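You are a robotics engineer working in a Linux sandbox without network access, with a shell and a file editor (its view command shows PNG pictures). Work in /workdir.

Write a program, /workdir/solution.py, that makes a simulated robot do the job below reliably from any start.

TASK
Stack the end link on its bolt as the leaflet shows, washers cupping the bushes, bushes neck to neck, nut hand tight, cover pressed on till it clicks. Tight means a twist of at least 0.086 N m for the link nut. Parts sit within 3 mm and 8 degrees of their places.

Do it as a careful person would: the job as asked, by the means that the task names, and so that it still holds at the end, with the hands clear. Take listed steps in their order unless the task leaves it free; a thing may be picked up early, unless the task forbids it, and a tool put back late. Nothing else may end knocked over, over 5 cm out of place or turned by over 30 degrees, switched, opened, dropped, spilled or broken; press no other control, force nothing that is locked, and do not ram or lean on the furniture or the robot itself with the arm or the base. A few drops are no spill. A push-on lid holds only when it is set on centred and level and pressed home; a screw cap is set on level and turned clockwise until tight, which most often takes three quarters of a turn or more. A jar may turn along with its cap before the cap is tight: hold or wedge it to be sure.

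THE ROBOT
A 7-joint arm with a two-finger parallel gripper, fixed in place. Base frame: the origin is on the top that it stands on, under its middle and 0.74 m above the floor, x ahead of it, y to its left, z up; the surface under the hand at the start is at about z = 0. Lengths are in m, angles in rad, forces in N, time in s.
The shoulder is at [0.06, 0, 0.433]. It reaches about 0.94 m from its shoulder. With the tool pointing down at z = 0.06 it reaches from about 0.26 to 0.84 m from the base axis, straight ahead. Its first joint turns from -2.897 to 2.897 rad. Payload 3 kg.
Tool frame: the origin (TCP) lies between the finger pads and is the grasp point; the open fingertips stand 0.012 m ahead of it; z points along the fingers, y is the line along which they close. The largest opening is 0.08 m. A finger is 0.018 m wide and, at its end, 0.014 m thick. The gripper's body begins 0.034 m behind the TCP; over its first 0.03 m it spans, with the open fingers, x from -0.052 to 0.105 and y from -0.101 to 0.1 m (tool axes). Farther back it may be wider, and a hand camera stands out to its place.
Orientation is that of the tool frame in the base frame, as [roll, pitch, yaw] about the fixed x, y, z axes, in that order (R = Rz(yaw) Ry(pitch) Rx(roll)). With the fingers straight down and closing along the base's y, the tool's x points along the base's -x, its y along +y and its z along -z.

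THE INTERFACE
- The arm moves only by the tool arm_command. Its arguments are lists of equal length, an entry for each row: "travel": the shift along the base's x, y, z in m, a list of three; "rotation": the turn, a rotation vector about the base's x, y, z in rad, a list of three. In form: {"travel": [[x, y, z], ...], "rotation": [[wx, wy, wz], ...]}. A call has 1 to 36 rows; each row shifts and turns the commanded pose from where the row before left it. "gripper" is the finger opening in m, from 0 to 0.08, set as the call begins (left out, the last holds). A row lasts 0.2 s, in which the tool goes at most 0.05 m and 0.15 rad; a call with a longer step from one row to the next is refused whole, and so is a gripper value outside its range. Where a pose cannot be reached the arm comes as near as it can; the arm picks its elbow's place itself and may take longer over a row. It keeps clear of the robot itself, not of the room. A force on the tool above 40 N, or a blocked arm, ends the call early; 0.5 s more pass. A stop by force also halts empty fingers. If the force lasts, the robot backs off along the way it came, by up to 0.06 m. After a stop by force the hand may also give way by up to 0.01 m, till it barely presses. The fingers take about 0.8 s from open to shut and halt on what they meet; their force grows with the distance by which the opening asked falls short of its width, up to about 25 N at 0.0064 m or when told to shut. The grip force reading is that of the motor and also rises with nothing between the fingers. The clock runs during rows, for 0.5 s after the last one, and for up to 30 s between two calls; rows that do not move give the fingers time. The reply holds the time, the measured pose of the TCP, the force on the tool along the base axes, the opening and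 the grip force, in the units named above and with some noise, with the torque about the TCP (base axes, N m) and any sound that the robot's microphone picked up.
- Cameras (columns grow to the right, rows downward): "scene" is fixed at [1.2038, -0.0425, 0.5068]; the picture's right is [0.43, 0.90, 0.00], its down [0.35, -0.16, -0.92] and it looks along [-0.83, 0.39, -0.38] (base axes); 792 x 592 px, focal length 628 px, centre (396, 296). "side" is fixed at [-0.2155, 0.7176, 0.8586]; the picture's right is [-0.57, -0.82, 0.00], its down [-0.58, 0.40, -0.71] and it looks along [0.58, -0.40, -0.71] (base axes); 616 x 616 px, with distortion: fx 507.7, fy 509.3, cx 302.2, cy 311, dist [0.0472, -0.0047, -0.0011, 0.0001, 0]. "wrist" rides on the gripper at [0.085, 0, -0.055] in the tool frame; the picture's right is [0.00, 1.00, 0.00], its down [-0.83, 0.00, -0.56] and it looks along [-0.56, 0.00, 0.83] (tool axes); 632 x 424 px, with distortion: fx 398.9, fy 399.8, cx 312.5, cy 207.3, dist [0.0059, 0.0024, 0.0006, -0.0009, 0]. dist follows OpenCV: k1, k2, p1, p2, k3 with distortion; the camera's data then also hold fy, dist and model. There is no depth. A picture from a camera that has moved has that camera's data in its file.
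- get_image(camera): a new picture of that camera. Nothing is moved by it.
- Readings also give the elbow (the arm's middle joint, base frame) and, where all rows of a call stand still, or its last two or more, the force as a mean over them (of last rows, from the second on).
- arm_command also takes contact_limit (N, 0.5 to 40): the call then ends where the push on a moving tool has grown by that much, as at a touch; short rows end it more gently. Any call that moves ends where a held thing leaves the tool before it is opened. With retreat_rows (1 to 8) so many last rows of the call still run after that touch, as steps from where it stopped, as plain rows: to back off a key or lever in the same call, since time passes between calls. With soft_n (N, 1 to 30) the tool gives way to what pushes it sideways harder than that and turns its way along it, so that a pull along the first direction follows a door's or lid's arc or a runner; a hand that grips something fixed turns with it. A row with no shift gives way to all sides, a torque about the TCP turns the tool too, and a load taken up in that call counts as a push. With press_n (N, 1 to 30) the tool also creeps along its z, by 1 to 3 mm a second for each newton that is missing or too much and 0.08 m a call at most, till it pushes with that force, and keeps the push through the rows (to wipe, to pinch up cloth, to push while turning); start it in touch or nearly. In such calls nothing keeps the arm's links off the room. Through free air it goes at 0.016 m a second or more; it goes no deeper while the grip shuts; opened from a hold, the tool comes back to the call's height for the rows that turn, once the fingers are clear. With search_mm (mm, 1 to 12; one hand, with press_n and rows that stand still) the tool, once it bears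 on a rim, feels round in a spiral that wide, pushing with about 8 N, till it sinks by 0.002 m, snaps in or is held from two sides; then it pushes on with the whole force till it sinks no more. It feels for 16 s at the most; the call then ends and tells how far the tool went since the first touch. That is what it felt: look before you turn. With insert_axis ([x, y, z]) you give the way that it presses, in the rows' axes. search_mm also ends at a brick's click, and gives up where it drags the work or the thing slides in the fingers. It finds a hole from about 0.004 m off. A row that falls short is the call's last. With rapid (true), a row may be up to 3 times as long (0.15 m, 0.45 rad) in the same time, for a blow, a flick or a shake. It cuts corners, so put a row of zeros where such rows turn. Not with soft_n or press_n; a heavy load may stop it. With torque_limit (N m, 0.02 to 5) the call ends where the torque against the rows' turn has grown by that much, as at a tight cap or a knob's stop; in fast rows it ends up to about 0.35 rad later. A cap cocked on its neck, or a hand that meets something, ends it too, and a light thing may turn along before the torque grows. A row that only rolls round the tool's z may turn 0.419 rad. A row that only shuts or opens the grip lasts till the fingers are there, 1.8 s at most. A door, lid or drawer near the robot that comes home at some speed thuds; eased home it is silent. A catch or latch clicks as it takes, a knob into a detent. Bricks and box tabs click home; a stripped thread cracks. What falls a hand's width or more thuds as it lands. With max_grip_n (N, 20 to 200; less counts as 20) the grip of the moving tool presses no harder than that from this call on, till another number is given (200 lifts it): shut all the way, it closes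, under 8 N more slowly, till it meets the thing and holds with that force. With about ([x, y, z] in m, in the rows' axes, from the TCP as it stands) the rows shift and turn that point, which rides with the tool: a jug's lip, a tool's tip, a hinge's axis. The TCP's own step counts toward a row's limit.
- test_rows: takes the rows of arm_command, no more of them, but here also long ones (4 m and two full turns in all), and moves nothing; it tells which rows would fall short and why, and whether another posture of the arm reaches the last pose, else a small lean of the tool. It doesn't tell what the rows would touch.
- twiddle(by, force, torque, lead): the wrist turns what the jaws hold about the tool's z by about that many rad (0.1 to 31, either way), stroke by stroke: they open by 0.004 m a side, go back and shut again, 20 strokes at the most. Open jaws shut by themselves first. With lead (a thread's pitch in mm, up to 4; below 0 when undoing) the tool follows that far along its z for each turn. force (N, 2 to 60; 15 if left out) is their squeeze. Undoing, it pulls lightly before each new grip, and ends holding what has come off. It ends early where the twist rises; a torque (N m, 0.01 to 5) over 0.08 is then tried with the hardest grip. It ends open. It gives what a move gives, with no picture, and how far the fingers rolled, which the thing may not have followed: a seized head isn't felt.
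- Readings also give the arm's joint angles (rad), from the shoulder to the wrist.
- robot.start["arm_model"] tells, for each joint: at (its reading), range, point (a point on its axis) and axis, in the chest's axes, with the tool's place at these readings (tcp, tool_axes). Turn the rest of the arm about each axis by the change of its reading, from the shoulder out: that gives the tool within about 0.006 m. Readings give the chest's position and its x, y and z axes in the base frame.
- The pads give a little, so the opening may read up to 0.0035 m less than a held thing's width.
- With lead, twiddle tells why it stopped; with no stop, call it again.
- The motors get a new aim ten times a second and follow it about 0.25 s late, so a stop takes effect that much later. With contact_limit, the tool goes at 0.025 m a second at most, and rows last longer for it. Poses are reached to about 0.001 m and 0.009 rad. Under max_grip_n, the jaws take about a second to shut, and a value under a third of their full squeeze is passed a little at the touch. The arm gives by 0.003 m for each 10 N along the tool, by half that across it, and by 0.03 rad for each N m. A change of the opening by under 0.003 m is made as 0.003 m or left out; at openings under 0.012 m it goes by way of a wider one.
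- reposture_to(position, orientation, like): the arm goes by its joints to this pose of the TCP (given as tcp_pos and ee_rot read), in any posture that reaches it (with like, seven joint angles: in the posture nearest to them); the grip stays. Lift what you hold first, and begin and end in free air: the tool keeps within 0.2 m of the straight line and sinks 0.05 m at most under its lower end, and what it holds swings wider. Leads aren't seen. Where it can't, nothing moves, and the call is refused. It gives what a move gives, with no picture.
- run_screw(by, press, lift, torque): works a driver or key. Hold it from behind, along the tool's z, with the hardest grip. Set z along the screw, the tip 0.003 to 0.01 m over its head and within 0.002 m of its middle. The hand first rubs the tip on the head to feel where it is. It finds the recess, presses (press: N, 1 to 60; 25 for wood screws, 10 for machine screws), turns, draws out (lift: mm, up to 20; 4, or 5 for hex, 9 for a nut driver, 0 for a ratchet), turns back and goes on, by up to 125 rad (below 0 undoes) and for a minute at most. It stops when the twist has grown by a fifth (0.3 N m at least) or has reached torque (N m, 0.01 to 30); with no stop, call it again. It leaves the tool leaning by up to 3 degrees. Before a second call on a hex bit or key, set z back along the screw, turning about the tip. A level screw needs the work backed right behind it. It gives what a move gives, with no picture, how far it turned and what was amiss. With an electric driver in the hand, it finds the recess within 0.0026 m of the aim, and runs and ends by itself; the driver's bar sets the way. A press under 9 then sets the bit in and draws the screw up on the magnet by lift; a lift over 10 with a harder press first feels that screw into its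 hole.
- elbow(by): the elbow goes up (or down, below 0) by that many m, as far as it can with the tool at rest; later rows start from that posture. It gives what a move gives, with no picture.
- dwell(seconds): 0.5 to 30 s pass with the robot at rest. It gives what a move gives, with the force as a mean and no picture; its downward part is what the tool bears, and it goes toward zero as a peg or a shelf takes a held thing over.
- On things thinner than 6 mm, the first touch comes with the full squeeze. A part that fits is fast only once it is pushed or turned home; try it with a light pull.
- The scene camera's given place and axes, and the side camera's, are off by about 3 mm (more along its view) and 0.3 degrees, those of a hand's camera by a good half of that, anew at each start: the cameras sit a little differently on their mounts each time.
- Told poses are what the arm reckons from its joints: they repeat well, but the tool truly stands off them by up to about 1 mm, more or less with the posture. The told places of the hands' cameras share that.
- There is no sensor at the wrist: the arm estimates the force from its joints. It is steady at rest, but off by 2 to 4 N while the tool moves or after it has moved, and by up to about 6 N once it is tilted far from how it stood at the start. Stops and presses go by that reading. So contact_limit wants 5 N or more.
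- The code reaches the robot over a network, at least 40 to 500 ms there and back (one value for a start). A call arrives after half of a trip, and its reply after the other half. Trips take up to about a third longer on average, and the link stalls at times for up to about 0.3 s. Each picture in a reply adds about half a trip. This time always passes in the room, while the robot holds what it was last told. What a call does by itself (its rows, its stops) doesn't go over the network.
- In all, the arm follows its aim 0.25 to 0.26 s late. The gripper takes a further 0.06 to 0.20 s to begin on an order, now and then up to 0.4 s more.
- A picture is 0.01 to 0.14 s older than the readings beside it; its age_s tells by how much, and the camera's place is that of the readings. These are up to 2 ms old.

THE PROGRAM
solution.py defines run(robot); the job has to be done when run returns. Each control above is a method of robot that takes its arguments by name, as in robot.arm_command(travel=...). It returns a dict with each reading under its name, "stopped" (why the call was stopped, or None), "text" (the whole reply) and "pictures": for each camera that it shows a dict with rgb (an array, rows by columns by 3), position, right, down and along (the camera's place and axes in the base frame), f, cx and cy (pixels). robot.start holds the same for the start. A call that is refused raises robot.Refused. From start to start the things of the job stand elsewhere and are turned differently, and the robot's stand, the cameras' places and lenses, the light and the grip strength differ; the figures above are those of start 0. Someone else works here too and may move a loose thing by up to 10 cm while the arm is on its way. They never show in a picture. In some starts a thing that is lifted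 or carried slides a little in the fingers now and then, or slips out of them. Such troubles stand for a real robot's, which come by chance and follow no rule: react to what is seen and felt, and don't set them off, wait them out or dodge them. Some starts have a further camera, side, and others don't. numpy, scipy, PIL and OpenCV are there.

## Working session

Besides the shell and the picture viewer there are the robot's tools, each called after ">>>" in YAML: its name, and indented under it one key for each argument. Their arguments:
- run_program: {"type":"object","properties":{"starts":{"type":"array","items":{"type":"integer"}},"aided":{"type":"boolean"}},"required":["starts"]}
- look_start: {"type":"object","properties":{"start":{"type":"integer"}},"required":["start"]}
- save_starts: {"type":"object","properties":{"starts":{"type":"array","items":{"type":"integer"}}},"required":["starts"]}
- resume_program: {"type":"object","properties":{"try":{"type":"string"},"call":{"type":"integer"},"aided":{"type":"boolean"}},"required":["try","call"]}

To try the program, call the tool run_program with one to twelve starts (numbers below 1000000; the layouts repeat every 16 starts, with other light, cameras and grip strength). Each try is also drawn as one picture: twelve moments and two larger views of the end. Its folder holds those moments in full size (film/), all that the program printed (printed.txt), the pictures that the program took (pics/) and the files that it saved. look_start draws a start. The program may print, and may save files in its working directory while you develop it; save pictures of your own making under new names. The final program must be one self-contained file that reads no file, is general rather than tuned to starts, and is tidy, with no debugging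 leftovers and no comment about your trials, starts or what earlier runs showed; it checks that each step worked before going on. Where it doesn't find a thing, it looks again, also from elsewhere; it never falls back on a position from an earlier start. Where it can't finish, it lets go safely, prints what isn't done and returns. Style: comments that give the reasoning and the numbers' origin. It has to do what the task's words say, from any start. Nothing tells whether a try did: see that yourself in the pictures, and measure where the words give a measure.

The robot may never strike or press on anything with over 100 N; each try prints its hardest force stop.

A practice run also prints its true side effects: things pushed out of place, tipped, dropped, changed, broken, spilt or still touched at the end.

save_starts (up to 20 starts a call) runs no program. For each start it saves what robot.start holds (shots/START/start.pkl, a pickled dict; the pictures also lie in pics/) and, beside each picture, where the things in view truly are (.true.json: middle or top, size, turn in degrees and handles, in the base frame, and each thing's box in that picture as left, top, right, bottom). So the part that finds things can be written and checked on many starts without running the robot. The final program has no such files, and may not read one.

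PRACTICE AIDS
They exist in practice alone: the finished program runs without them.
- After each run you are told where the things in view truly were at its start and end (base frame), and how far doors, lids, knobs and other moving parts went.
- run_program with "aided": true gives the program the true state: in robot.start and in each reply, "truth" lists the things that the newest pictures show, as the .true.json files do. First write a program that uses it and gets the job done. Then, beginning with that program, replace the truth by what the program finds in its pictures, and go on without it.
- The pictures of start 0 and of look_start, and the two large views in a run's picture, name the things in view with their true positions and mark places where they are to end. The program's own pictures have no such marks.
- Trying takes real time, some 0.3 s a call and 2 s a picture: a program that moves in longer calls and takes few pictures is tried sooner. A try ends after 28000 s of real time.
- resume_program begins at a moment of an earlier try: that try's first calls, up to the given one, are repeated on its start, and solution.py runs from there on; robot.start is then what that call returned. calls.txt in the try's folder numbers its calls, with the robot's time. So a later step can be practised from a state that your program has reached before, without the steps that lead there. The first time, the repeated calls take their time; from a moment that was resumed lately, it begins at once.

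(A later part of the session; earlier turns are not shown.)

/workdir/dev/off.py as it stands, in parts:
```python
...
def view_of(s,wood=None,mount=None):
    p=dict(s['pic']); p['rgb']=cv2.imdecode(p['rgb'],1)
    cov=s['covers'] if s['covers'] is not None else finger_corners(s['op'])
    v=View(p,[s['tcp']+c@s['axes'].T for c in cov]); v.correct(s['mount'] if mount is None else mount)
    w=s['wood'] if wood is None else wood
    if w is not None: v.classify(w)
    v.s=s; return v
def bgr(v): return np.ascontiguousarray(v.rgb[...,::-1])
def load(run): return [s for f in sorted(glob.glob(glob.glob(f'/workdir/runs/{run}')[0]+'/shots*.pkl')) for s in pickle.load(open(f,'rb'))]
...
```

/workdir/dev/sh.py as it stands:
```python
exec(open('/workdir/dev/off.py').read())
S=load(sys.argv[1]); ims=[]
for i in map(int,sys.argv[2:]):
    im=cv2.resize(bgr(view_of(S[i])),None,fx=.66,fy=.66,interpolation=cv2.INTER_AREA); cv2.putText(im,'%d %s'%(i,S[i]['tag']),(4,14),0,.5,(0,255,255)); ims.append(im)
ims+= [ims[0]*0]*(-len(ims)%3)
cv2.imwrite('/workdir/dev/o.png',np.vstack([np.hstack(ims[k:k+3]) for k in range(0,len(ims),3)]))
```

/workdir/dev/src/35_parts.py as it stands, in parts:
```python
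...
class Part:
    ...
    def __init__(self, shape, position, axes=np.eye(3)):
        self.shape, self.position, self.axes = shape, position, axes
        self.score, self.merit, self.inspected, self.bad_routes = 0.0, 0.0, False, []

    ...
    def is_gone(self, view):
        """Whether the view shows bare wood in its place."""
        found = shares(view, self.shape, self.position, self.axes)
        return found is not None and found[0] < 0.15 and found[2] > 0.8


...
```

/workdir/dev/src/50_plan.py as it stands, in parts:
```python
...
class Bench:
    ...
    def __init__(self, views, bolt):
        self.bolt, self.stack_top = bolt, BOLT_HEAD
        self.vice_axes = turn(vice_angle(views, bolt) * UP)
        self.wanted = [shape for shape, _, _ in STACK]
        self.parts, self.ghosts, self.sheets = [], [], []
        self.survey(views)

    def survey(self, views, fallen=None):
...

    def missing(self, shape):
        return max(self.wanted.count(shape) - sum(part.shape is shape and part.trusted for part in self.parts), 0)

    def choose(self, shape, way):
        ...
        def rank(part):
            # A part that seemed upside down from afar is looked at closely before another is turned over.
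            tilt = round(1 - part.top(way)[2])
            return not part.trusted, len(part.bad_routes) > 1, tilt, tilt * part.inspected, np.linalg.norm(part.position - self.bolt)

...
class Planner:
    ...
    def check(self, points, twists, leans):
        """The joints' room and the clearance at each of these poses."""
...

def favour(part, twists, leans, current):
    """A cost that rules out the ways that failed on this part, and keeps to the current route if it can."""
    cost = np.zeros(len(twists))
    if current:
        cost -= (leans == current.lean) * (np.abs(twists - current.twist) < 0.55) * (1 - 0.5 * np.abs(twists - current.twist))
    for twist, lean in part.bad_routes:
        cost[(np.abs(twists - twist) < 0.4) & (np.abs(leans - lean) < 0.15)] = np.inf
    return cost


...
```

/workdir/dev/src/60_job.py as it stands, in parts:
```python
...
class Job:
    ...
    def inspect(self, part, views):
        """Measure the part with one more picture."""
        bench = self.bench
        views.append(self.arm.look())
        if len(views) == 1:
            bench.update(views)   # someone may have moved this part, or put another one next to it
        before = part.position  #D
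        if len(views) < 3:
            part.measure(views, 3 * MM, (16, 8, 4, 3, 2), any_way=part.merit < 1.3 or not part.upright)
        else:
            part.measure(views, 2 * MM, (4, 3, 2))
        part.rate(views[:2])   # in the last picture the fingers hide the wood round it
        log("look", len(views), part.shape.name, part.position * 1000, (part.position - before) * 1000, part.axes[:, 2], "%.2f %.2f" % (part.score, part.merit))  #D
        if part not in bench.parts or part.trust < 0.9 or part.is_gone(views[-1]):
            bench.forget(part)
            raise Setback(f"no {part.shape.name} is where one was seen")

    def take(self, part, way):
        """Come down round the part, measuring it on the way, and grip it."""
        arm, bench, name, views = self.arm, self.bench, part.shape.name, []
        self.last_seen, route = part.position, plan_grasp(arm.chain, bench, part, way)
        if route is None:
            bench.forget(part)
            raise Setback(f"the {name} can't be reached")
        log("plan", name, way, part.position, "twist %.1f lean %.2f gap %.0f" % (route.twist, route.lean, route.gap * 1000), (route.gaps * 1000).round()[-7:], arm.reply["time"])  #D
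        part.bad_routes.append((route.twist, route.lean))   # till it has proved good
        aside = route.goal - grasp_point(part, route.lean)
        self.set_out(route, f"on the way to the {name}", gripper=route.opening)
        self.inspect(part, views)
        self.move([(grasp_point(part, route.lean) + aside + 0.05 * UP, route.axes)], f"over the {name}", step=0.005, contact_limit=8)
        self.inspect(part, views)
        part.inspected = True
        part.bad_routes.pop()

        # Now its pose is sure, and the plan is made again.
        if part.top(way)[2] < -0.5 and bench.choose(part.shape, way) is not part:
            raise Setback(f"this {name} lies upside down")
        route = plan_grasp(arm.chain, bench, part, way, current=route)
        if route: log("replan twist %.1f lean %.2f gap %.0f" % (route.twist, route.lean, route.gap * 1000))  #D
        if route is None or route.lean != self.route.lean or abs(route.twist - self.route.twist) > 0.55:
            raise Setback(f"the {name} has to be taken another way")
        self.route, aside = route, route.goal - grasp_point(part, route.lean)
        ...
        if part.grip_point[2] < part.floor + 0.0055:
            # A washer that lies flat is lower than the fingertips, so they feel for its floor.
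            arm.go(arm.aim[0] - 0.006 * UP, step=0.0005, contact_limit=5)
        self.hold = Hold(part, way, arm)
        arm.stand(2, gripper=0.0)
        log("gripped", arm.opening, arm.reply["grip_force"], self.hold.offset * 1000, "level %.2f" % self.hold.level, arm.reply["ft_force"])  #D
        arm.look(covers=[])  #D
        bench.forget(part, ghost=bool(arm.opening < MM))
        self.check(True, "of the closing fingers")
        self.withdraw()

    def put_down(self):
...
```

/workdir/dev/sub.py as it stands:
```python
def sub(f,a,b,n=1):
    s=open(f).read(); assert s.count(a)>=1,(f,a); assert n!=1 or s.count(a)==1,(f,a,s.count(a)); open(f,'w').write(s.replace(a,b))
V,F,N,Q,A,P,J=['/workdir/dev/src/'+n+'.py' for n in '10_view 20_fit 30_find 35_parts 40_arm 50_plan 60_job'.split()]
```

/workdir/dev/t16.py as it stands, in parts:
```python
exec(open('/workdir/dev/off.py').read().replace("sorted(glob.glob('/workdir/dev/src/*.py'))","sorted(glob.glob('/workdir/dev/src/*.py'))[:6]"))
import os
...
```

```bash
cd /workdir; python3 dev/lg.py '017*' | grep -v "^  s \[.*\(hold\|look 1\|no spacer\|reply.*row 1[0-9]: the force\)" | cut -c1-165 | head -90; python3 dev/sh.py 017_start126 58 66 74 50 36 37
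```

```text
== 017_start118
  b [40] reply 286.9 [450.9 -240.1 158.8] None row 8: TOUCH [0.5, 0.8, -0.1] 0.029
  s [51] look 2 spacer [254.04 -338.98 24.52] [0.096 -0.068 -0.122] [0. 0. 1.] 0.49 1.84
  s [52] look 3 spacer [254.16 -338.94 24.34] [0.123 0.04 -0.179] [0. 0. 1.] 0.49 1.62
  s [54] reply 435.5 [448.1 -240.3 212.7] None row 3: TOUCH [6.0, 0.2, -1.2] 0.0177
  n [89] hold [-1.3 -0. 9.52] change [0.25 -0.21 1.92] [0.013 -0.007 -0.176] 0.60 1.57 stayed 0.75
  n [91] twiddle [449.7 -240.1 185.8] [0.182, 0.312, -0.66, 2.513, 0.51, 0.424, 1.73] fingers rolled: 20.001 | strokes: 7 [0.03, 0.01, 0.02] 0.0267
  n [93] twiddle [450.5 -240. 183.3] [-0.183, 0.262, -0.33, 2.525, 0.215, 0.382, 0.127] fingers rolled: 16.057 | strokes: 7 [-0.07, 0.05, -0.04] 0.0267
  n [95] twiddle [450. -240.3 182.5] [-0.464, 0.248, -0.079, 2.532, 0.052, 0.363, -1.833] fingers rolled: 0.384 | strokes: 2 | stopped: the twist at the w
== 017_start126
== 017_start127
  n [91] twiddle [290.3 450.2 188.1] [1.335, 0.333, -0.22, 2.367, 0.175, 0.464, 1.979] fingers rolled: 20.001 | strokes: 7 [-0.04, 0.09, 0.17] 0.0264
  n [93] twiddle [290.1 450.1 184.8] [1.023, 0.332, 0.07, 2.374, -0.075, 0.438, 0.862] fingers rolled: 16.336 | strokes: 7 [0.0, 0.09, 0.28] 0.0265
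  n [95] twiddle [290.7 451. 183.4] [1.346, 0.346, -0.225, 2.372, 0.18, 0.431, -0.122] fingers rolled: 3.142 | strokes: 3 | stopped: the twist at the wris
== 017_start128
  b [75] hold [-0.27 -0. 5.39] change [0.25 0.39 -1.28] [-0. 0. -0.] 0.66 1.84 stayed 1.84
  n [87] SETBACK no nut is where one was seen 777.4
  n [101] twiddle [449.8 289.7 187.3] [1.171, 0.333, -0.487, 2.421, 0.356, 0.466, 1.85] fingers rolled: 20.001 | strokes: 7 [-0.03, 0.16, -0.09] 0.0308
  n [103] twiddle [450.2 289.3 183.7] [0.627, 0.297, 0.01, 2.438, -0.021, 0.414, 0.044] fingers rolled: 15.603 | strokes: 7 [0.17, 0.21, 0.09] 0.0296
  n [105] twiddle [450.7 289.7 183.9] [0.648, 0.295, -0.009, 2.44, 0.01, 0.405, -2.061] fingers rolled: 0.035 | strokes: 2 | stopped: the twist at the wri
== 017_start129
  b [32] reply 177.5 [507.2 58.3 231. ] thud row 7: the held thing left the tool [0.1, 0.9, -2.5] 0.0
  b [32] SETBACK the bush slipped out on the way to the bolt 179.1
  b [51] hold [3.61 0. 8.42] change [1.36 -0.43 2.38] [0. -0.02 -0. ] 0.79 2.34 stayed 0.67
  n [102] twiddle [559.1 148.9 186.8] [0.812, 0.41, -0.485, 2.304, 0.417, 0.511, 1.794] fingers rolled: 20.001 | strokes: 7 [-0.24, 0.24, -0.04] 0.0297
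  n [104] twiddle [558.1 148.2 182.9] [0.398, 0.368, -0.099, 2.318, 0.087, 0.469, 0.22] fingers rolled: 16.057 | strokes: 7 [-0.31, 0.33, -0.11] 0.0267
  n [106] twiddle [558.1 149.6 182.7] [0.33, 0.365, -0.035, 2.325, 0.023, 0.452, -1.808] fingers rolled: 0.367 | strokes: 2 | stopped: the twist at the wr
== 017_start131
  b [33] tip [0.13 0. -2.37] [1.7, 2.1, 0.2]
  b [68] reply 592.1 [494.6 -268.6 249.7] thud, thud row 14: the held thing left the tool [1.0, 0.9, -0.4] 0.0
  b [68] SETBACK the bush slipped out on the way to the bolt 594.2
  b [70] on bolt bush -0.7 [-0.436 0.18 ] 0.19 0.60 first 0.19 0.60
  b [114] SETBACK the bush has to be taken another way 794.1
  b [118] put down [0.436 -0.436 0.053] twist -1.2 lean -1.50 level -2.64 gap 23
  b [166] tip [0.31 -0.6 -1.33] [1.6, 0.8, -1.1]
== 017_start132
  n [91] twiddle [558.8 149.2 186.3] [0.836, 0.414, -0.504, 2.309, 0.431, 0.501, 1.805] fingers rolled: 20.001 | strokes: 7 [-0.04, -0.21, 0.04] 0.0296
  n [93] twiddle [558.9 149. 181.5] [-0.152, 0.407, 0.407, 2.311, -0.337, 0.476, -2.939] fingers rolled: 15.446 | strokes: 6 | stopped: the twist at the w
== 017_start133
  b [28] plan bush 1 [0.508 0.189 0.009] twist 1.3 lean 0.20 gap 2 
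  b [30] replan twist 1.3 lean 0.20 gap 2
  n [91] twiddle [499.9 239.7 186.3] [1.004, 0.361, -0.463, 2.379, 0.384, 0.464, 1.822] fingers rolled: 20.001 | strokes: 7 [0.13, -0.16, -0.12] 0.0306
  n [93] twiddle [499.9 239.5 183.6] [0.496, 0.325, 0.002, 2.395, 0.016, 0.415, -0.885] fingers rolled: 14.643 | strokes: 8 | stopped: the twist at the wr
== 017_start134
  b [33] tip [0.17 0.7 -1.95] [-0.3, -0.8, -1.1]
  b [34] reply 180.8 [450.7 -240. 161.6] None row 8: TOUCH [1.0, 0.7, -0.5] 0.029
  n [90] hold [-0.78 -0. 10.46] change [-0.04 0.31 1.26] [-0. -0.006 -0.003] 0.60 1.85 stayed 0.56
  n [92] twiddle [450.2 -240. 185.8] [0.19, 0.316, -0.667, 2.508, 0.506, 0.436, 1.733] fingers rolled: 20.001 | strokes: 7 [-0.12, 0.05, -0.01] 0.0298
  n [94] twiddle [450.1 -240.1 183.7] [-0.384, 0.244, -0.15, 2.534, 0.122, 0.367, -0.941] fingers rolled: 14.643 | strokes: 7 | stopped: the twist at the 
== 017_start142
  b [37] look 2 bush [411.65 354.99 9.74] [-0.004 -0.072 0.201] [0. 0. -1.] 0.50 1.03
  b [37] SETBACK no bush is where one was seen 264.8
  s [60] look 2 spacer [331.14 235.92 24.5 ] [0.006 -0.445 0.798] [0. 0. -1.] 0.18 1.59
  s [61] look 3 spacer [331.01 235.62 24.88] [-0.137 -0.304 0.382] [0. 0. -1.] 0.18 1.46
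  s [63] reply 523.8 [350.3 287.4 219.5] None row 6: TOUCH [0.4, -1.2, 1.6] 0.0188
  s [63] tip [0.62 0.18 -0.99] [0.4, -1.2, 1.6]
  n [101] twiddle [349.5 290.8 185.9] [1.307, 0.166, -0.466, 2.688, 0.288, 0.307, 1.885] fingers rolled: 20.001 | strokes: 7 [-0.09, 0.08, 0.05] 0.0296
  n [103] twiddle [349.9 290.4 182.2] [0.997, 0.161, -0.19, 2.681, 0.068, 0.312, -0.557] fingers rolled: 15.097 | strokes: 7 | stopped: the twist at the w
```

View /workdir/dev/o.png

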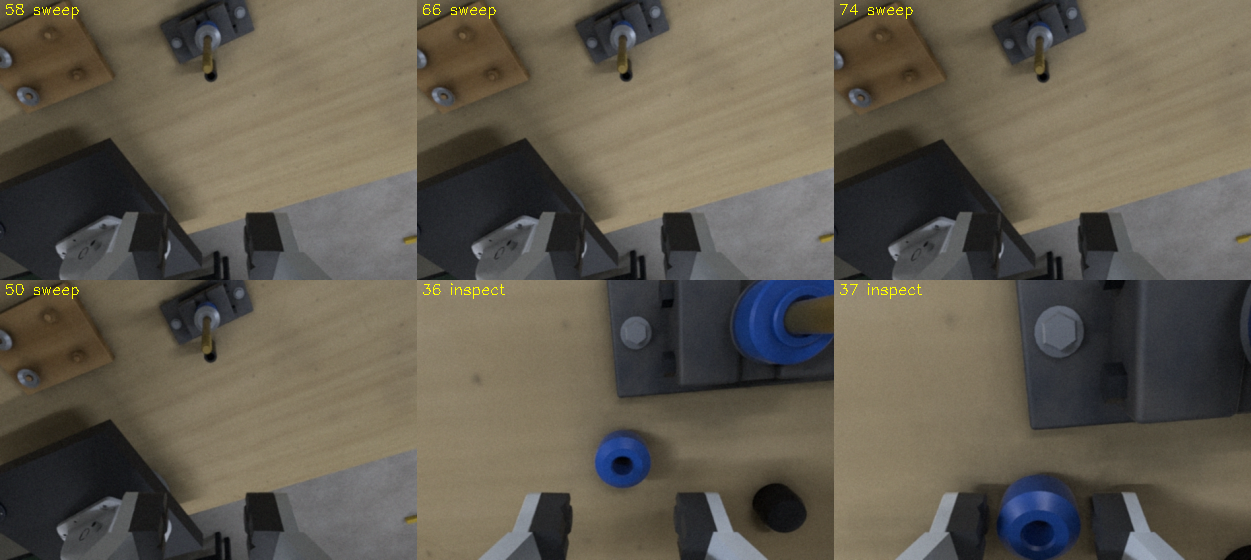

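```bash
cd /workdir; grep -E "look . spacer|plan spacer" runs/017_start126/log.txt | head -4 | cut -c1-140; grep -E "look . spacer|plan spacer|^\[3[5-7]\] (look|plan)" runs/017_start142/log.txt | cut -c1-140; grep -E "^\[8[4-7]\] (look|plan|gone|new)" runs/017_start128/log.txt | cut -c1-140; cat > dev/t34.py <<'E'
exec(open('/workdir/dev/off.py').read())
ims=[]
for a in sys.argv[1:]:
    run,i,mat=a.split(':'); v=view_of(load(run)[int(i)])
    im=bgr(v); m=cv2.merge([v.masks['wood']//3,v.masks[mat],v.masks[mat]//2+(255-v.open)//2])
    ims.append(cv2.resize(np.vstack([im,m]),None,fx=.6,fy=.6,interpolation=cv2.INTER_AREA)); cv2.putText(ims[-1],a,(4,14),0,.45,(0,255,255))
cv2.imwrite('/workdir/dev/o.png',np.hstack(ims))
E
i=$(grep -m1 "look 1 spacer" runs/017_start126/log.txt | sed 's/\].*//; s/\[//'); python3 dev/t34.py 017_start126:$((i-1)):black 017_start142:59:black 017_start142:36:blue 017_start128:86:brass
```

```text
[49] plan spacer 0 [0.332 0.236 0.024] twist 0.8 lean 0.40 gap 16 [74. 59. 46. 38. 37. 37. 29.] 296.4
[50] look 1 spacer [331.37 236.71  24.06] [-0.37  1.12  0.  ] [ 0.  0. -1.] 0.20 1.36
[57] plan spacer 0 [0.332 0.235 0.022] twist 0.7 lean 0.30 gap 15 [74. 59. 47. 40. 39. 37. 22.] 330.0
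[58] look 1 spacer [331.78 240.23  16.13] [-0.27  4.79 -6.15] [0. 0. 1.] 0.03 0.81
[35] plan bush -1 [0.412 0.356 0.008] twist 0.7 lean -0.30 gap 20 [85. 71. 61. 57. 56. 42. 37.] 243.9
[36] look 1 bush [411.65 355.06   9.54] [-0.29 -0.48  1.22] [ 0.  0. -1.] 1.00 2.17
[37] look 2 bush [411.65 354.99   9.74] [-0.004 -0.072  0.201] [ 0.  0. -1.] 0.50 1.03
[58] plan spacer 0 [0.331 0.236 0.024] twist 0.7 lean 0.30 gap 15 [74. 59. 48. 40. 39. 38. 23.] 466.6
[59] look 1 spacer [331.14 236.37  23.7 ] [-0.202  0.502 -0.163] [0. 0. 1.] 0.08 1.81
[60] look 2 spacer [331.14 235.92  24.5 ] [ 0.006 -0.445  0.798] [ 0.  0. -1.] 0.18 1.59
[61] look 3 spacer [331.01 235.62  24.88] [-0.137 -0.304  0.382] [ 0.  0. -1.] 0.18 1.46
[84] plan nut 1 [0.527 0.137 0.005] twist 0.6 lean 0.00 gap 47 [124. 106.  90.  76.  64.  56.  51.] 756.6
[85] look 1 nut [526.75 137.89   5.93] [0.17 0.61 1.23] [0. 0. 1.] 1.00 2.03
[86] look 2 nut [526.95 138.16   5.12] [ 0.201  0.264 -0.806] [0. 0. 1.] 1.00 2.05
[87] look 3 nut [526.97 138.16   5.11] [ 0.014  0.006 -0.013] [0. 0. 1.] 1.00 1.49
```

View /workdir/dev/o.png

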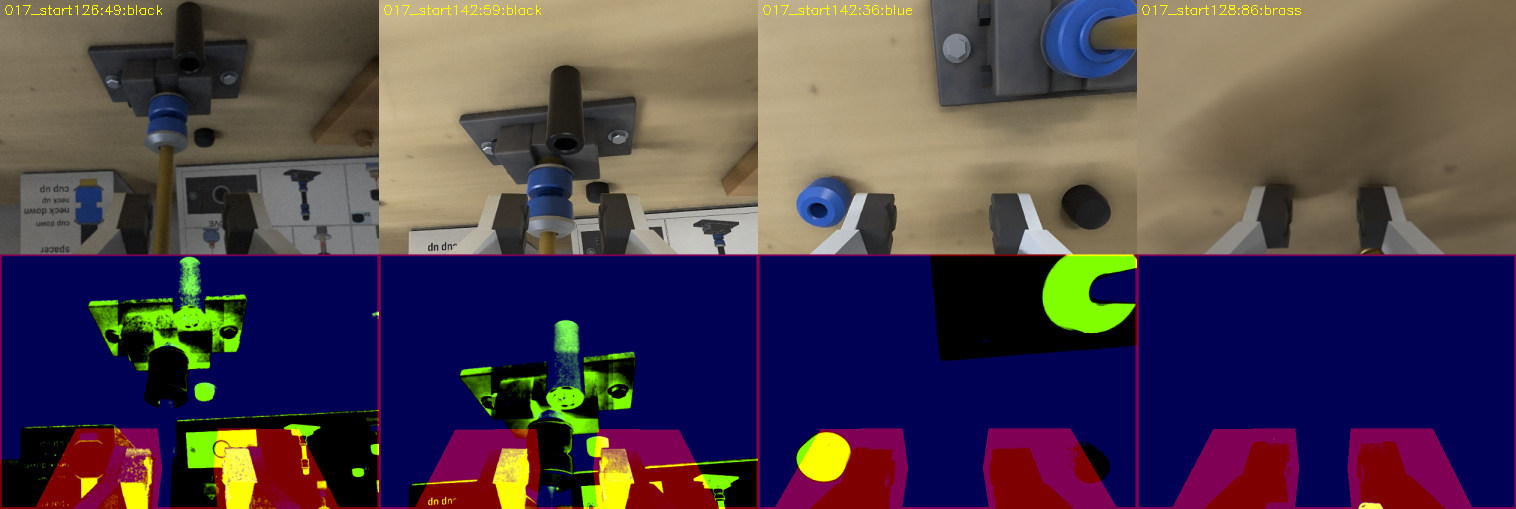

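```bash
cd /workdir; cat > /tmp/p.py <<'E'
exec(open('/workdir/dev/sub.py').read())
sub(Q,'self.score, self.merit, self.inspected, self.bad_routes = 0.0, 0.0, False, []','self.score, self.merit, self.inspected = 0.0, 0.0, False')
sub(P,'''        self.parts, self.ghosts, self.sheets = [], [], []
''','''        self.parts, self.ghosts, self.sheets = [], [], []
        self.bad_routes = []   # the routes on which a part couldn't be seen or taken
''')
sub(P,'''    def missing(self, shape):''','''    def failures(self, part):
        return [route for route in self.bad_routes if np.linalg.norm((route.goal - part.position)[:2]) < 0.02]

    def missing(self, shape):''')
sub(P,'len(part.bad_routes) > 1','len(self.failures(part)) > 1')
sub(P,'''def favour(part, twists, leans, current):
    """A cost that rules out the ways that failed on this part, and keeps to the current route if it can."""
    cost = np.zeros(len(twists))
''','''def favour(failures, twists, leans, current):
    """A cost that keeps to the current route if it can, shuns a way that failed, and rules it out after two tries."""
    cost, tries = np.zeros((2, len(twists)))
''')
sub(P,'''    for twist, lean in part.bad_routes:
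        cost[(np.abs(twists - twist) < 0.4) & (np.abs(leans - lean) < 0.15)] = np.inf
    return cost
''','''    for route in failures:
        cost += 0.5 * (np.abs(twists - route.twist) < 0.8)
        tries += (np.abs(twists - route.twist) < 0.4) & (np.abs(leans - route.lean) < 0.15)
    return np.where(tries < 2, cost + 1.5 * tries, np.inf)
''')
sub(P,'favour(part, twists, leans, current)','favour(bench.failures(part), twists, leans, current)',2)
sub(J,'''        part.bad_routes.append((route.twist, route.lean))   # till it has proved good
''','''        bench.bad_routes.append(route)   # till it has proved good
''')
sub(J,'''        part.bad_routes.pop()
''','''        bench.bad_routes.pop()
''')
sub(J,'''        part.bad_routes.append((route.twist, route.lean))
''','''        bench.bad_routes.append(route)
''')
sub(J,'''        self.check(True, "of the closing fingers")
''','''        self.check(True, "of the closing fingers")
        bench.bad_routes.pop()
''')
sub(J,'''        before = part.position  #D
''','''        before = part.position, part.axes, part.merit
''')
sub(J,'(part.position - before) * 1000','(part.position - before[0]) * 1000')
sub(J,'''        if part not in bench.parts or part.trust < 0.9 or part.is_gone(views[-1]):
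''','''        # Before the dark vice a black part makes no blob and only its edges tell, at times only from nearer.
        faint = part.trust < 0.9 and part.merit < 1.25
        if faint and len(views) == 1:
            part.position, part.axes, part.merit = before
        if part not in bench.parts or part.is_gone(views[-1]) or faint and len(views) > 1:
''')
E
python3 /tmp/p.py; grep -n bad_routes dev/src/*.py dev/hook*.py | cut -c1-120; sed -n '/def update/,/def forget/p' dev/src/50_plan.py | tail -9; for r in 015_start103 015_start104 015_start100 015_start107 015_start109; do grep -B1 "no .* is where" runs/$r/log.txt | grep " look " | awk -v r=$r '{printf "%s:%s:%s/%s ", $3,$4,$(NF-1),$NF} END{print r}' | cut -c1-600; done
```

```text
dev/src/50_plan.py:42:        self.bad_routes = []   # the routes on which a part couldn't be seen or taken
dev/src/50_plan.py:80:        return [route for route in self.bad_routes if np.linalg.norm((route.goal - part.position)[
dev/src/60_job.py:245:        bench.bad_routes.append(route)   # till it has proved good
dev/src/60_job.py:252:        bench.bad_routes.pop()
dev/src/60_job.py:262:        bench.bad_routes.append(route)
dev/src/60_job.py:276:        bench.bad_routes.pop()
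            if (new.trusted or not doubtful) and not any(twin.trusted or twin.trust > new.trust for twin in twins):
                parts = [part for part in parts if part not in twins] + [new]
                if len(views) == 1: log("new", new.shape.name, new.position, "%.2f %.2f" % (new.score, new.merit))  #D
        self.parts = []
        for part in sorted(parts, key=lambda part: -part.trust):
            if part.trusted or sum(other.shape is part.shape for other in self.parts) < self.wanted.count(part.shape):
                self.parts.append(part)

    def forget(self, part, ghost=True):
2:bush:0.50/1.15 1:cover:0.46/0.55 1:cover:0.20/0.91 1:cover:0.21/0.80 015_start103
1:cover:0.04/0.62 1:cover:0.17/0.89 1:cover:0.10/0.40 1:cover:0.34/0.61 1:cover:0.02/0.39 015_start104
1:spacer:0.00/0.87 1:spacer:0.49/0.61 015_start100
2:nut:0.50/0.98 1:spacer:0.00/0.91 1:spacer:0.00/0.88 1:spacer:0.00/0.87 1:spacer:0.00/0.90 1:spacer:0.00/0.88 1:spacer:0.00/0.86 1:spacer:0.00/0.88 015_start107
1:spacer:0.00/1.48 1:spacer:0.00/1.46 1:spacer:0.00/1.48 1:spacer:0.00/1.47 1:spacer:0.00/1.48 1:spacer:0.00/1.47 1:spacer:0.00/1.47 015_start109
```

```bash
cd /workdir && cat dev/build.sh && wc -l dev/src/*.py && cat dev/src/10_view.py dev/src/20_fit.py
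```

```text
#!/bin/bash
cd /workdir
if [ "$1" = final ]; then cat dev/src/*.py | grep -v '#D$' > solution.py; else cat dev/src/*.py $1 dev/rec.py > solution.py; fi
python3 -m py_compile solution.py
  133 dev/src/10_view.py
  175 dev/src/20_fit.py
  102 dev/src/30_find.py
  179 dev/src/35_parts.py
  161 dev/src/40_arm.py
  314 dev/src/50_plan.py
  498 dev/src/60_job.py
 1562 total
"""Stack a sway bar end link on its bolt, tighten the nut and press the cover on."""
import cv2
import numpy as np
from scipy.optimize import least_squares
from scipy.spatial.transform import Rotation

MM = 0.001
UP = np.array([0.0, 0.0, 1.0])
SHOULDER = np.array([0.06, 0.0, 0.433])

# Sizes of the kit, measured in wrist pictures and by touch.
BOLT_TOP, BOLT_RADIUS, BOLT_HEAD = 0.1785, 4.75 * MM, 0.034
BOARD_TOP, BOARD_HALF = 0.018, np.array([0.085, 0.06])
SHEET_LEAN, SHEET_HEIGHT = 0.47, 0.265   # the leaflets are 0.297 m sheets that reach 0.265 m high


def unit(v):
    return v / np.linalg.norm(v, axis=-1, keepdims=True)


def heading(angle):
    """Level unit vector(s) at this angle from the base's x."""
    return np.stack([np.cos(angle), np.sin(angle), np.zeros_like(angle, float)], -1)


def at_height(place, z):
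    return np.array([place[0], place[1], z])


def turn(vector):
    return Rotation.from_rotvec(vector).as_matrix()


def grid(*axes):
    """All combinations of the values on the axes, one to a row."""
    return np.stack(np.meshgrid(*axes, indexing="ij"), -1).reshape(-1, len(axes))


def ramp(value, low, high):
    return np.clip((value - low) / (high - low), 0, 1)


def sample(image, pixels):
    """Bilinear values of an image at pixel places given in an array of any shape; bytes count as 0 to 1."""
    flat = np.asarray(pixels, np.float32).reshape(-1, 2)
    padded = np.zeros((-(-len(flat) // 1024) * 1024, 2), np.float32)   # remap takes no long rows
    padded[:len(flat)] = flat
    out = cv2.remap(image, padded.reshape(-1, 1024, 2), None, cv2.INTER_LINEAR,
                    borderMode=cv2.BORDER_REPLICATE) / (255 if image.dtype == np.uint8 else 1)
    return out.reshape(len(padded), -1)[:len(flat)].reshape(np.shape(pixels)[:-1] + image.shape[2:])


# ---------------------------------------------------------------- pictures

class View:
    """A wrist picture with its camera."""

    def __init__(self, picture, covers):
        """covers are the sets of points whose hulls hide the scene: the fingers and what they hold."""
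        self.rgb = picture["rgb"]
        self.told_eye = np.array(picture["position"], float)
        self.told_axes = Rotation.from_matrix([picture[k] for k in ("right", "down", "along")]).as_matrix()
        self.matrix = np.array([[picture["f"], 0, picture["cx"]],
                                [0, picture.get("fy", picture["f"]), picture["cy"]], [0, 0, 1.0]])
        self.dist = np.array(picture.get("dist", np.zeros(5)), float)
        self.smooth = cv2.GaussianBlur(self.rgb.astype(np.float32), (0, 0), 0.8)
        self.correct(np.zeros(6))
        covered = np.pad(np.zeros(np.subtract(self.rgb.shape[:2], 2), np.uint8), 1, constant_values=255)
        for points in covers:
            cv2.fillConvexPoly(covered, cv2.convexHull(self.project(points).astype(np.int32)), 255)
        self.open = ~cv2.dilate(covered, np.ones((5, 5), np.uint8))

    def correct(self, mount):
        """Apply the mount's error: a shift and a turn, in the camera's own axes."""
        self.eye = self.told_eye + mount[:3] @ self.told_axes
        self.axes = turn(mount[3:]) @ self.told_axes

    def project(self, points):
        local = (np.asarray(points) - self.eye) @ self.axes.T
        depth = np.maximum(local[..., 2], 0.01)
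        x, y = np.clip(local[..., 0] / depth, -3, 3), np.clip(local[..., 1] / depth, -3, 3)
        k1, k2, p1, p2, k3 = self.dist
        r2 = x * x + y * y
        gain = 1 + r2 * (k1 + r2 * (k2 + r2 * k3))
        bent = np.stack([x * gain + 2 * p1 * x * y + p2 * (r2 + 2 * x * x),
                         y * gain + p1 * (r2 + 2 * y * y) + 2 * p2 * x * y], -1)
        return bent * np.diag(self.matrix)[:2] + self.matrix[:2, 2]

    def rays(self, pixels):
        flat = cv2.undistortPoints(np.array(pixels, float).reshape(-1, 1, 2), self.matrix, self.dist)[:, 0]
        return unit(np.c_[flat, np.ones(len(flat))] @ self.axes)

    def on_level(self, pixels, z):
        """Where the rays of these pixels come down to the height z (far away if they never do)."""
        rays = self.rays(pixels)
        return self.eye + rays * ((z - self.eye[2]) / np.minimum(rays[:, 2:], -0.01))

    def shows(self, pixels):
        return sample(self.open, pixels) > 0.5

    def colours(self):
        """Light, red and yellow. Log ratios don't change with brightness, and a colour cast only shifts them."""
        red, green, blue = cv2.split(np.log(self.smooth + 4))
        return (red + green + blue) / 3, red - green, green - blue

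    def classify(self, wood):
        """Soft masks of the materials, from their colours against that of the table's wood.

        Against the wood, yellow is about -0.9 on the bushes, -0.3 on steel and paper, up to +0.1 in
        shadows and +0.2 to +0.4 on brass; the washer board is as yellow as dull brass, but 0.12
        redder. The black parts are at least 0.6 darker than what lies round them, and over 1.3 where
        they mirror the wood; a hard shadow has the wood's colour too, but is 1.2 darker at most.
        """
        light, red, yellow = self.colours()
        red, yellow = red - wood[0], yellow - wood[1]
        around = cv2.morphologyEx(light, cv2.MORPH_CLOSE, np.ones((91, 91), np.uint8))
        blue, brassiness = ramp(-yellow, 0.42, 0.62), yellow - np.maximum(red, 0)
        masks = {
            "blue": blue,
            "black": ramp(around - light - 0.5 * ramp(yellow, -0.2, -0.05), 0.45, 0.85) * (1 - blue),
            "brass": ramp(brassiness, 0.06, 0.16),
            "brassiness": ramp(brassiness, -0.5, 0.5),
            "steel": ramp(-yellow, 0.06, 0.18) * (1 - blue),
            "wood": ramp(yellow, -0.16, -0.08),
            "board": ramp(red, 0.05, 0.1) * ramp(yellow, 0, 0.06),
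        }
        self.masks = {name: np.uint8(255 * mask + 0.5) for name, mask in masks.items()}   # bytes spare memory


def wood_colour(views):
    """The table fills most of what is yellowish in the pictures (grey is near 0, wood near 0.25)."""
    colours = np.concatenate([np.dstack(view.colours()[1:])[view.open > 0][::13].copy() for view in views])
    return np.median(colours[colours[:, 1] > 0.5 * np.percentile(colours[:, 1], 85)], axis=0)


# ---------------------------------------------------------------- shapes and their fit to pictures

class Shape:
    """A part that is round about its own z axis, with its origin half way up.

    profile is its half section: corners (radius, z) in mm, out along the foot and back along the top.
    Above the height hexagon its outside has six flats, and radius is half the width across them.
    width is the opening that holding it reads, grip how far along its axis the TCP takes it.
    handicap makes up for a top whose creases are fainter than those of the foot.
    """

    def __init__(self, name, material, profile, width=0.0, grip=0.0, hexagon=np.inf, hidden_below=-1.0, handicap=0.0):
        self.name, self.material, self.width, self.grip, self.handicap = name, material, width, grip, handicap
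        profile = np.array(profile, float)
        self.radius, self.height = MM * profile.max(0)
        self.span = np.hypot(2 * self.radius, self.height)
        self.hexagon, self.hidden_below = MM * hexagon - self.height / 2, MM * hidden_below - self.height / 2
        # A hexagon repeats after 60 degrees; three first guesses at its spin leave it 10 degrees off at most.
        self.spins = [turn(angle * UP) for angle in ((0, 0.35, 0.7) if hexagon < np.inf else (0,))]
        rings = MM * (profile[:, :1, None] * heading(np.arange(48) * np.pi / 24) + profile[:, 1:, None] * UP)
        rings -= self.height / 2 * UP
        rings[..., :2] /= self.flattening(rings)[..., None]
        self.corners = rings.reshape(-1, 3)
        # Where the profile bends by 25 degrees or more, the shading breaks and a crease shows.
        sides = unit(np.roll(profile, -1, 0) - profile)
        sharp = (np.sum(sides * np.roll(sides, 1, 0), 1) < 0.9) & (profile[:, 0] > 0)
        self.ring_points = rings[sharp, 1::2].reshape(-1, 3)
        self.ring_tangents = unit(np.roll(rings, -1, 1) - np.roll(rings, 1, 1) + 1e-12)[sharp, 1::2].reshape(-1, 3)
        # The section, mirrored and with a margin, as a map of depths with 10 cells to the mm.
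        solid = np.zeros((int(1e4 * self.height) + 40, 400), np.uint8)
        cv2.fillPoly(solid, [np.int32(np.round(10 * profile * [side, 1] + [200, 20])) for side in (-1, 1)], 1)
        self.depths = 0.1 * MM * (cv2.distanceTransform(solid, cv2.DIST_L2, 3) - cv2.distanceTransform(1 - solid, cv2.DIST_L2, 3))

    def flattening(self, points):
        """The factor that brings points of the hexagon onto its inner circle; 1 elsewhere and in the bore."""
        angle = np.arctan2(points[..., 1], points[..., 0]) % (np.pi / 3) - np.pi / 6
        return np.where((points[..., 2] > self.hexagon) & (np.hypot(points[..., 0], points[..., 1]) > 6.5 * MM), np.cos(angle), 1)

    def depth(self, points):
        """How far inside the material these points are."""
        radius = np.hypot(points[..., 0], points[..., 1]) * self.flattening(points)
        return sample(self.depths, 1e4 * np.stack([radius, points[..., 2] + self.height / 2], -1) + [200, 20])

    def outline(self, view, position, axes, count=60):
        """Points spread evenly round the hull that the view has of it, and the hull's direction there."""
        pixels = view.project(position + self.corners @ axes.T)
        loop = cv2.convexHull(pixels.astype(np.float32), returnPoints=False)[:, 0]
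        loop = np.r_[loop, loop[0]]
        length = np.r_[0, np.cumsum(np.linalg.norm(np.diff(pixels[loop], axis=0), axis=1) + 1e-6)]
        marks = np.interp(np.arange(count) * length[-1] / count, length, np.arange(len(loop)))
        first, second = self.corners[loop[marks.astype(int)]], self.corners[loop[marks.astype(int) + 1]]
        return first + (marks % 1)[:, None] * (second - first), unit(second - first + 1e-9)

    def creases(self, view, position, axes):
        """The points of its creases that its own body doesn't hide, and their directions."""
        toward = unit((view.eye - position) @ axes - self.ring_points)
        steps = MM * np.r_[0.5, 1, 1.5, 2:10, 10:40:2]
        clear = self.depth(self.ring_points[:, None] + steps[:, None] * toward[:, None]).max(1) < 0.15 * MM
        return self.ring_points[clear], self.ring_tangents[clear]


class Edges:
    """A shape's edge points, each with the likeliest edge of the picture within reach pixels."""

    def __init__(self, view, shape, position, axes, reach, creases=True):
        points, tangents = shape.outline(view, position, axes)
        count = len(points)
        if creases:
            points, tangents = np.concatenate([(points, tangents), shape.creases(view, position, axes)], 1)
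        pixels = view.project(position + points @ axes.T)
        along = unit(view.project(position + (points + 0.1 * MM * tangents) @ axes.T) - pixels + 1e-9)
        normals, outer = np.c_[along[:, 1], -along[:, 0]], np.arange(len(points)) < count   # outward, as the hull runs anticlockwise
        # The hull isn't an edge where it bridges a hollow, and a crease next to the hull is lost in it.
        inward = np.sum((pixels[:count] - pixels[:, None]) * normals[:count], 2).min(1)
        keep = np.where(outer, shape.depth(points) > -0.25 * MM, inward > 2) & (points[:, 2] > shape.hidden_below)
        self.view, self.hull = view, pixels[:count]
        self.points, self.outer, self.normals, pixels = points[keep], outer[keep], normals[keep], pixels[keep]

        offsets = np.arange(-reach - 2.5, reach + 2.51, 0.5)
        lines = pixels[:, None] + offsets[:, None] * self.normals[:, None]
        colour, mask = sample(view.smooth, lines), sample(view.masks[shape.material], lines)
        step = np.linalg.norm(colour[:, 6:-2] - colour[:, 2:-6], axis=2)    # change over 2 px
        leaves = np.clip(mask[:, :-8] - mask[:, 8:], 0, 1)                  # the material ends here
        worth = np.sqrt(step) * np.where(self.outer[:, None], 0.3 + leaves, 1) * np.exp(-0.5 * (offsets[4:-4] / reach) ** 2)
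        before, middle, after = step[:, :-2], step[:, 1:-1], step[:, 2:]
        worth = worth[:, 1:-1] * ((middle >= before) & (middle > after))
        peak = np.arange(len(pixels)), np.argmax(worth, 1)
        fine = 0.25 * (after - before)[peak] / np.maximum((2 * middle - before - after)[peak], 1e-6)
        self.found = pixels + self.normals * (offsets[5:-5][peak[1]] + np.clip(fine, -0.5, 0.5))[:, None]
        self.seen = view.shows(pixels)
        # The grain makes steps of up to about 3 grey levels.
        self.strength = self.seen * (worth[peak] > 0) * ramp(middle[peak], 2, 12)

    def errors(self, position, axes, bias):
        """In pixels; bias is how much wider than life the outline shows."""
        return np.sum((self.view.project(position + self.points @ axes.T) - self.found) * self.normals, 1) + bias * self.outer

    def likeness(self, position, axes):
        """Within the outline, the correlation of the picture's steps with nearness to the shape's edges."""
        middle, spacing = self.hull.mean(0), np.ptp(self.hull, axis=0).max() / 20
        spots = (middle + (self.hull[::2] - middle) * np.linspace(0.1, 0.92, 30)[:, None, None]).reshape(-1, 2)
        spots = spots[self.view.shows(spots)]
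        if len(spots) < 100 or not len(self.points):
            return 0.0
        steps = [sample(self.view.smooth, spots + d) - sample(self.view.smooth, spots - d) for d in np.eye(2)]
        off = spots[:, None] - self.view.project(position + self.points @ axes.T)
        across, along = np.sum(off * self.normals, 2), np.sum(off * self.normals[:, ::-1] * [1, -1], 2)
        near = np.exp(-0.5 * ((across / 1.3) ** 2 + (along / spacing) ** 4).min(1))
        return np.nan_to_num(np.corrcoef(near, np.sum(np.square(steps), (0, 2)) ** 0.25)[0, 1])


class Fit:
    """The pose of a shape that suits the edges in some views best.

    spread holds how far the guess may be off: three shifts and three turns, along the columns of
    frame and about pivot. With mount_spread the error of the camera's mount is fitted too. score is
    the share of the shape's outline that the pictures bear out. merit adds that of its creases and
    the likeness within; it is about 2 for the true pose, and 0.3 or more less for the part upside down.
    """

    def __init__(self, views, shape, position, spread, axes=np.eye(3), frame=np.eye(3), pivot=None,
                 reaches=(10, 5, 3, 2), mount_spread=None):
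        sigma = np.r_[spread, 0.3, np.zeros(6) if mount_spread is None else mount_spread]
        free = np.eye(13)[sigma > 0]
        self.shape, pivot = shape, position if pivot is None else pivot

        def take(x):
            x = x * sigma
            rotation = turn(frame @ x[3:6])
            self.position, self.axes = pivot + frame @ x[:3] + rotation @ (position - pivot), rotation @ axes
            self.bias, self.mount = x[6], x[7:]
            if mount_spread is not None:
                for view in views:
                    view.correct(self.mount)

        def errors(x):
            take(x)
            return np.concatenate([e.errors(self.position, self.axes, self.bias) for e in edges])

        x = np.zeros(13)
        for reach in reaches:
            take(x)
            # Creases lie close together, so they are matched only once the outline sits.
            edges = [Edges(view, shape, self.position, self.axes, reach, creases=reach <= 3) for view in views]
            strength = np.concatenate([e.strength for e in edges])
            slopes = (np.array([errors(x + 1e-3 * d) for d in free]) - errors(x)) / 1e-3
            for _ in range(4):
                # Neighbouring points err together, so each counts as if it were 1.2 px uncertain.
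                misfit = errors(x)
                weighted = slopes * strength / (1 + (misfit / (0.3 * reach)) ** 2) / 1.2 ** 2
                x -= np.linalg.solve(weighted @ slopes.T + np.eye(len(free)), weighted @ misfit + free @ x) @ free
        borne_out = strength * np.exp(-0.5 * (errors(x) / 0.6) ** 2)
        seen, outer = np.concatenate([(e.seen, e.outer) for e in edges], 1)
        self.score = borne_out[outer].sum() / max(seen[outer].sum(), 20)
        facing = [self.axes[:, 2] @ unit(view.eye - self.position) for view in views]
        self.merit = (self.score + borne_out[~outer].sum() / max(seen[~outer].sum(), 10) + shape.handicap * np.mean(facing)
                      + np.mean([e.likeness(self.position, self.axes) for e in edges]))
        self.edges = edges  #D


# The kit's sections, fitted to close wrist pictures. The washer is drawn cup up, the bush neck up.
BOLT = Shape("bolt", "brass", [(0, 0), (4.3, 0), (4.75, 125), (4.75, 176), (3.75, 178.5), (0, 178.5)], hidden_below=50)
TIP = Shape("tip", "brass", [(0, 0), (4.75, 0), (4.75, 7.5), (3.75, 10), (0, 10)], hidden_below=0.5)
WASHER = Shape("washer", "steel", [(5.5, 0), (11, 0), (15.95, 3.5), (15.95, 5.5), (11, 2), (5.5, 2)], 0.0306, 1.75 * MM)
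BUSH = Shape("bush", "blue", [(5.4, 1), (6.2, 0), (10.3, 0), (14.9, 3.85), (14.9, 15), (13.9, 16), (8.95, 16), (8.95, 18.3),
                              (8.4, 19), (6.2, 19), (5.4, 18)], 0.0294, handicap=0.15)
SPACER = Shape("spacer", "black", [(5.5, 0), (8.8, 0), (9.4, 0.6), (9.4, 49.4), (8.8, 50), (5.5, 50)], 0.0189, 15 * MM)
NUT = Shape("nut", "brass", [(5.15, 0), (10.4, 0), (10.4, 1.6), (8.5, 2.7), (8.5, 10), (7.5, 11), (5.15, 11)], 0.0166, MM, 2.5)
COVER = Shape("cover", "black", [(10.5, 0), (12.7, 0), (12.7, 11.3), (10.9, 15), (6, 16.8), (0, 17.4), (0, 15), (10.5, 11)], 0.025)

# The leaflet's order: each part, whether its axis points up or down (0: either), and the height of its seat.
STACK = [(WASHER, 1, 0.034), (BUSH, 1, 0.036), (BUSH, -1, 0.055), (WASHER, -1, 0.0705), (SPACER, 0, 0.076),
         (WASHER, 1, 0.126), (BUSH, 1, 0.128), (BUSH, -1, 0.147), (WASHER, -1, 0.1625), (NUT, 1, 0.168), (COVER, 1, 0.170)]
```

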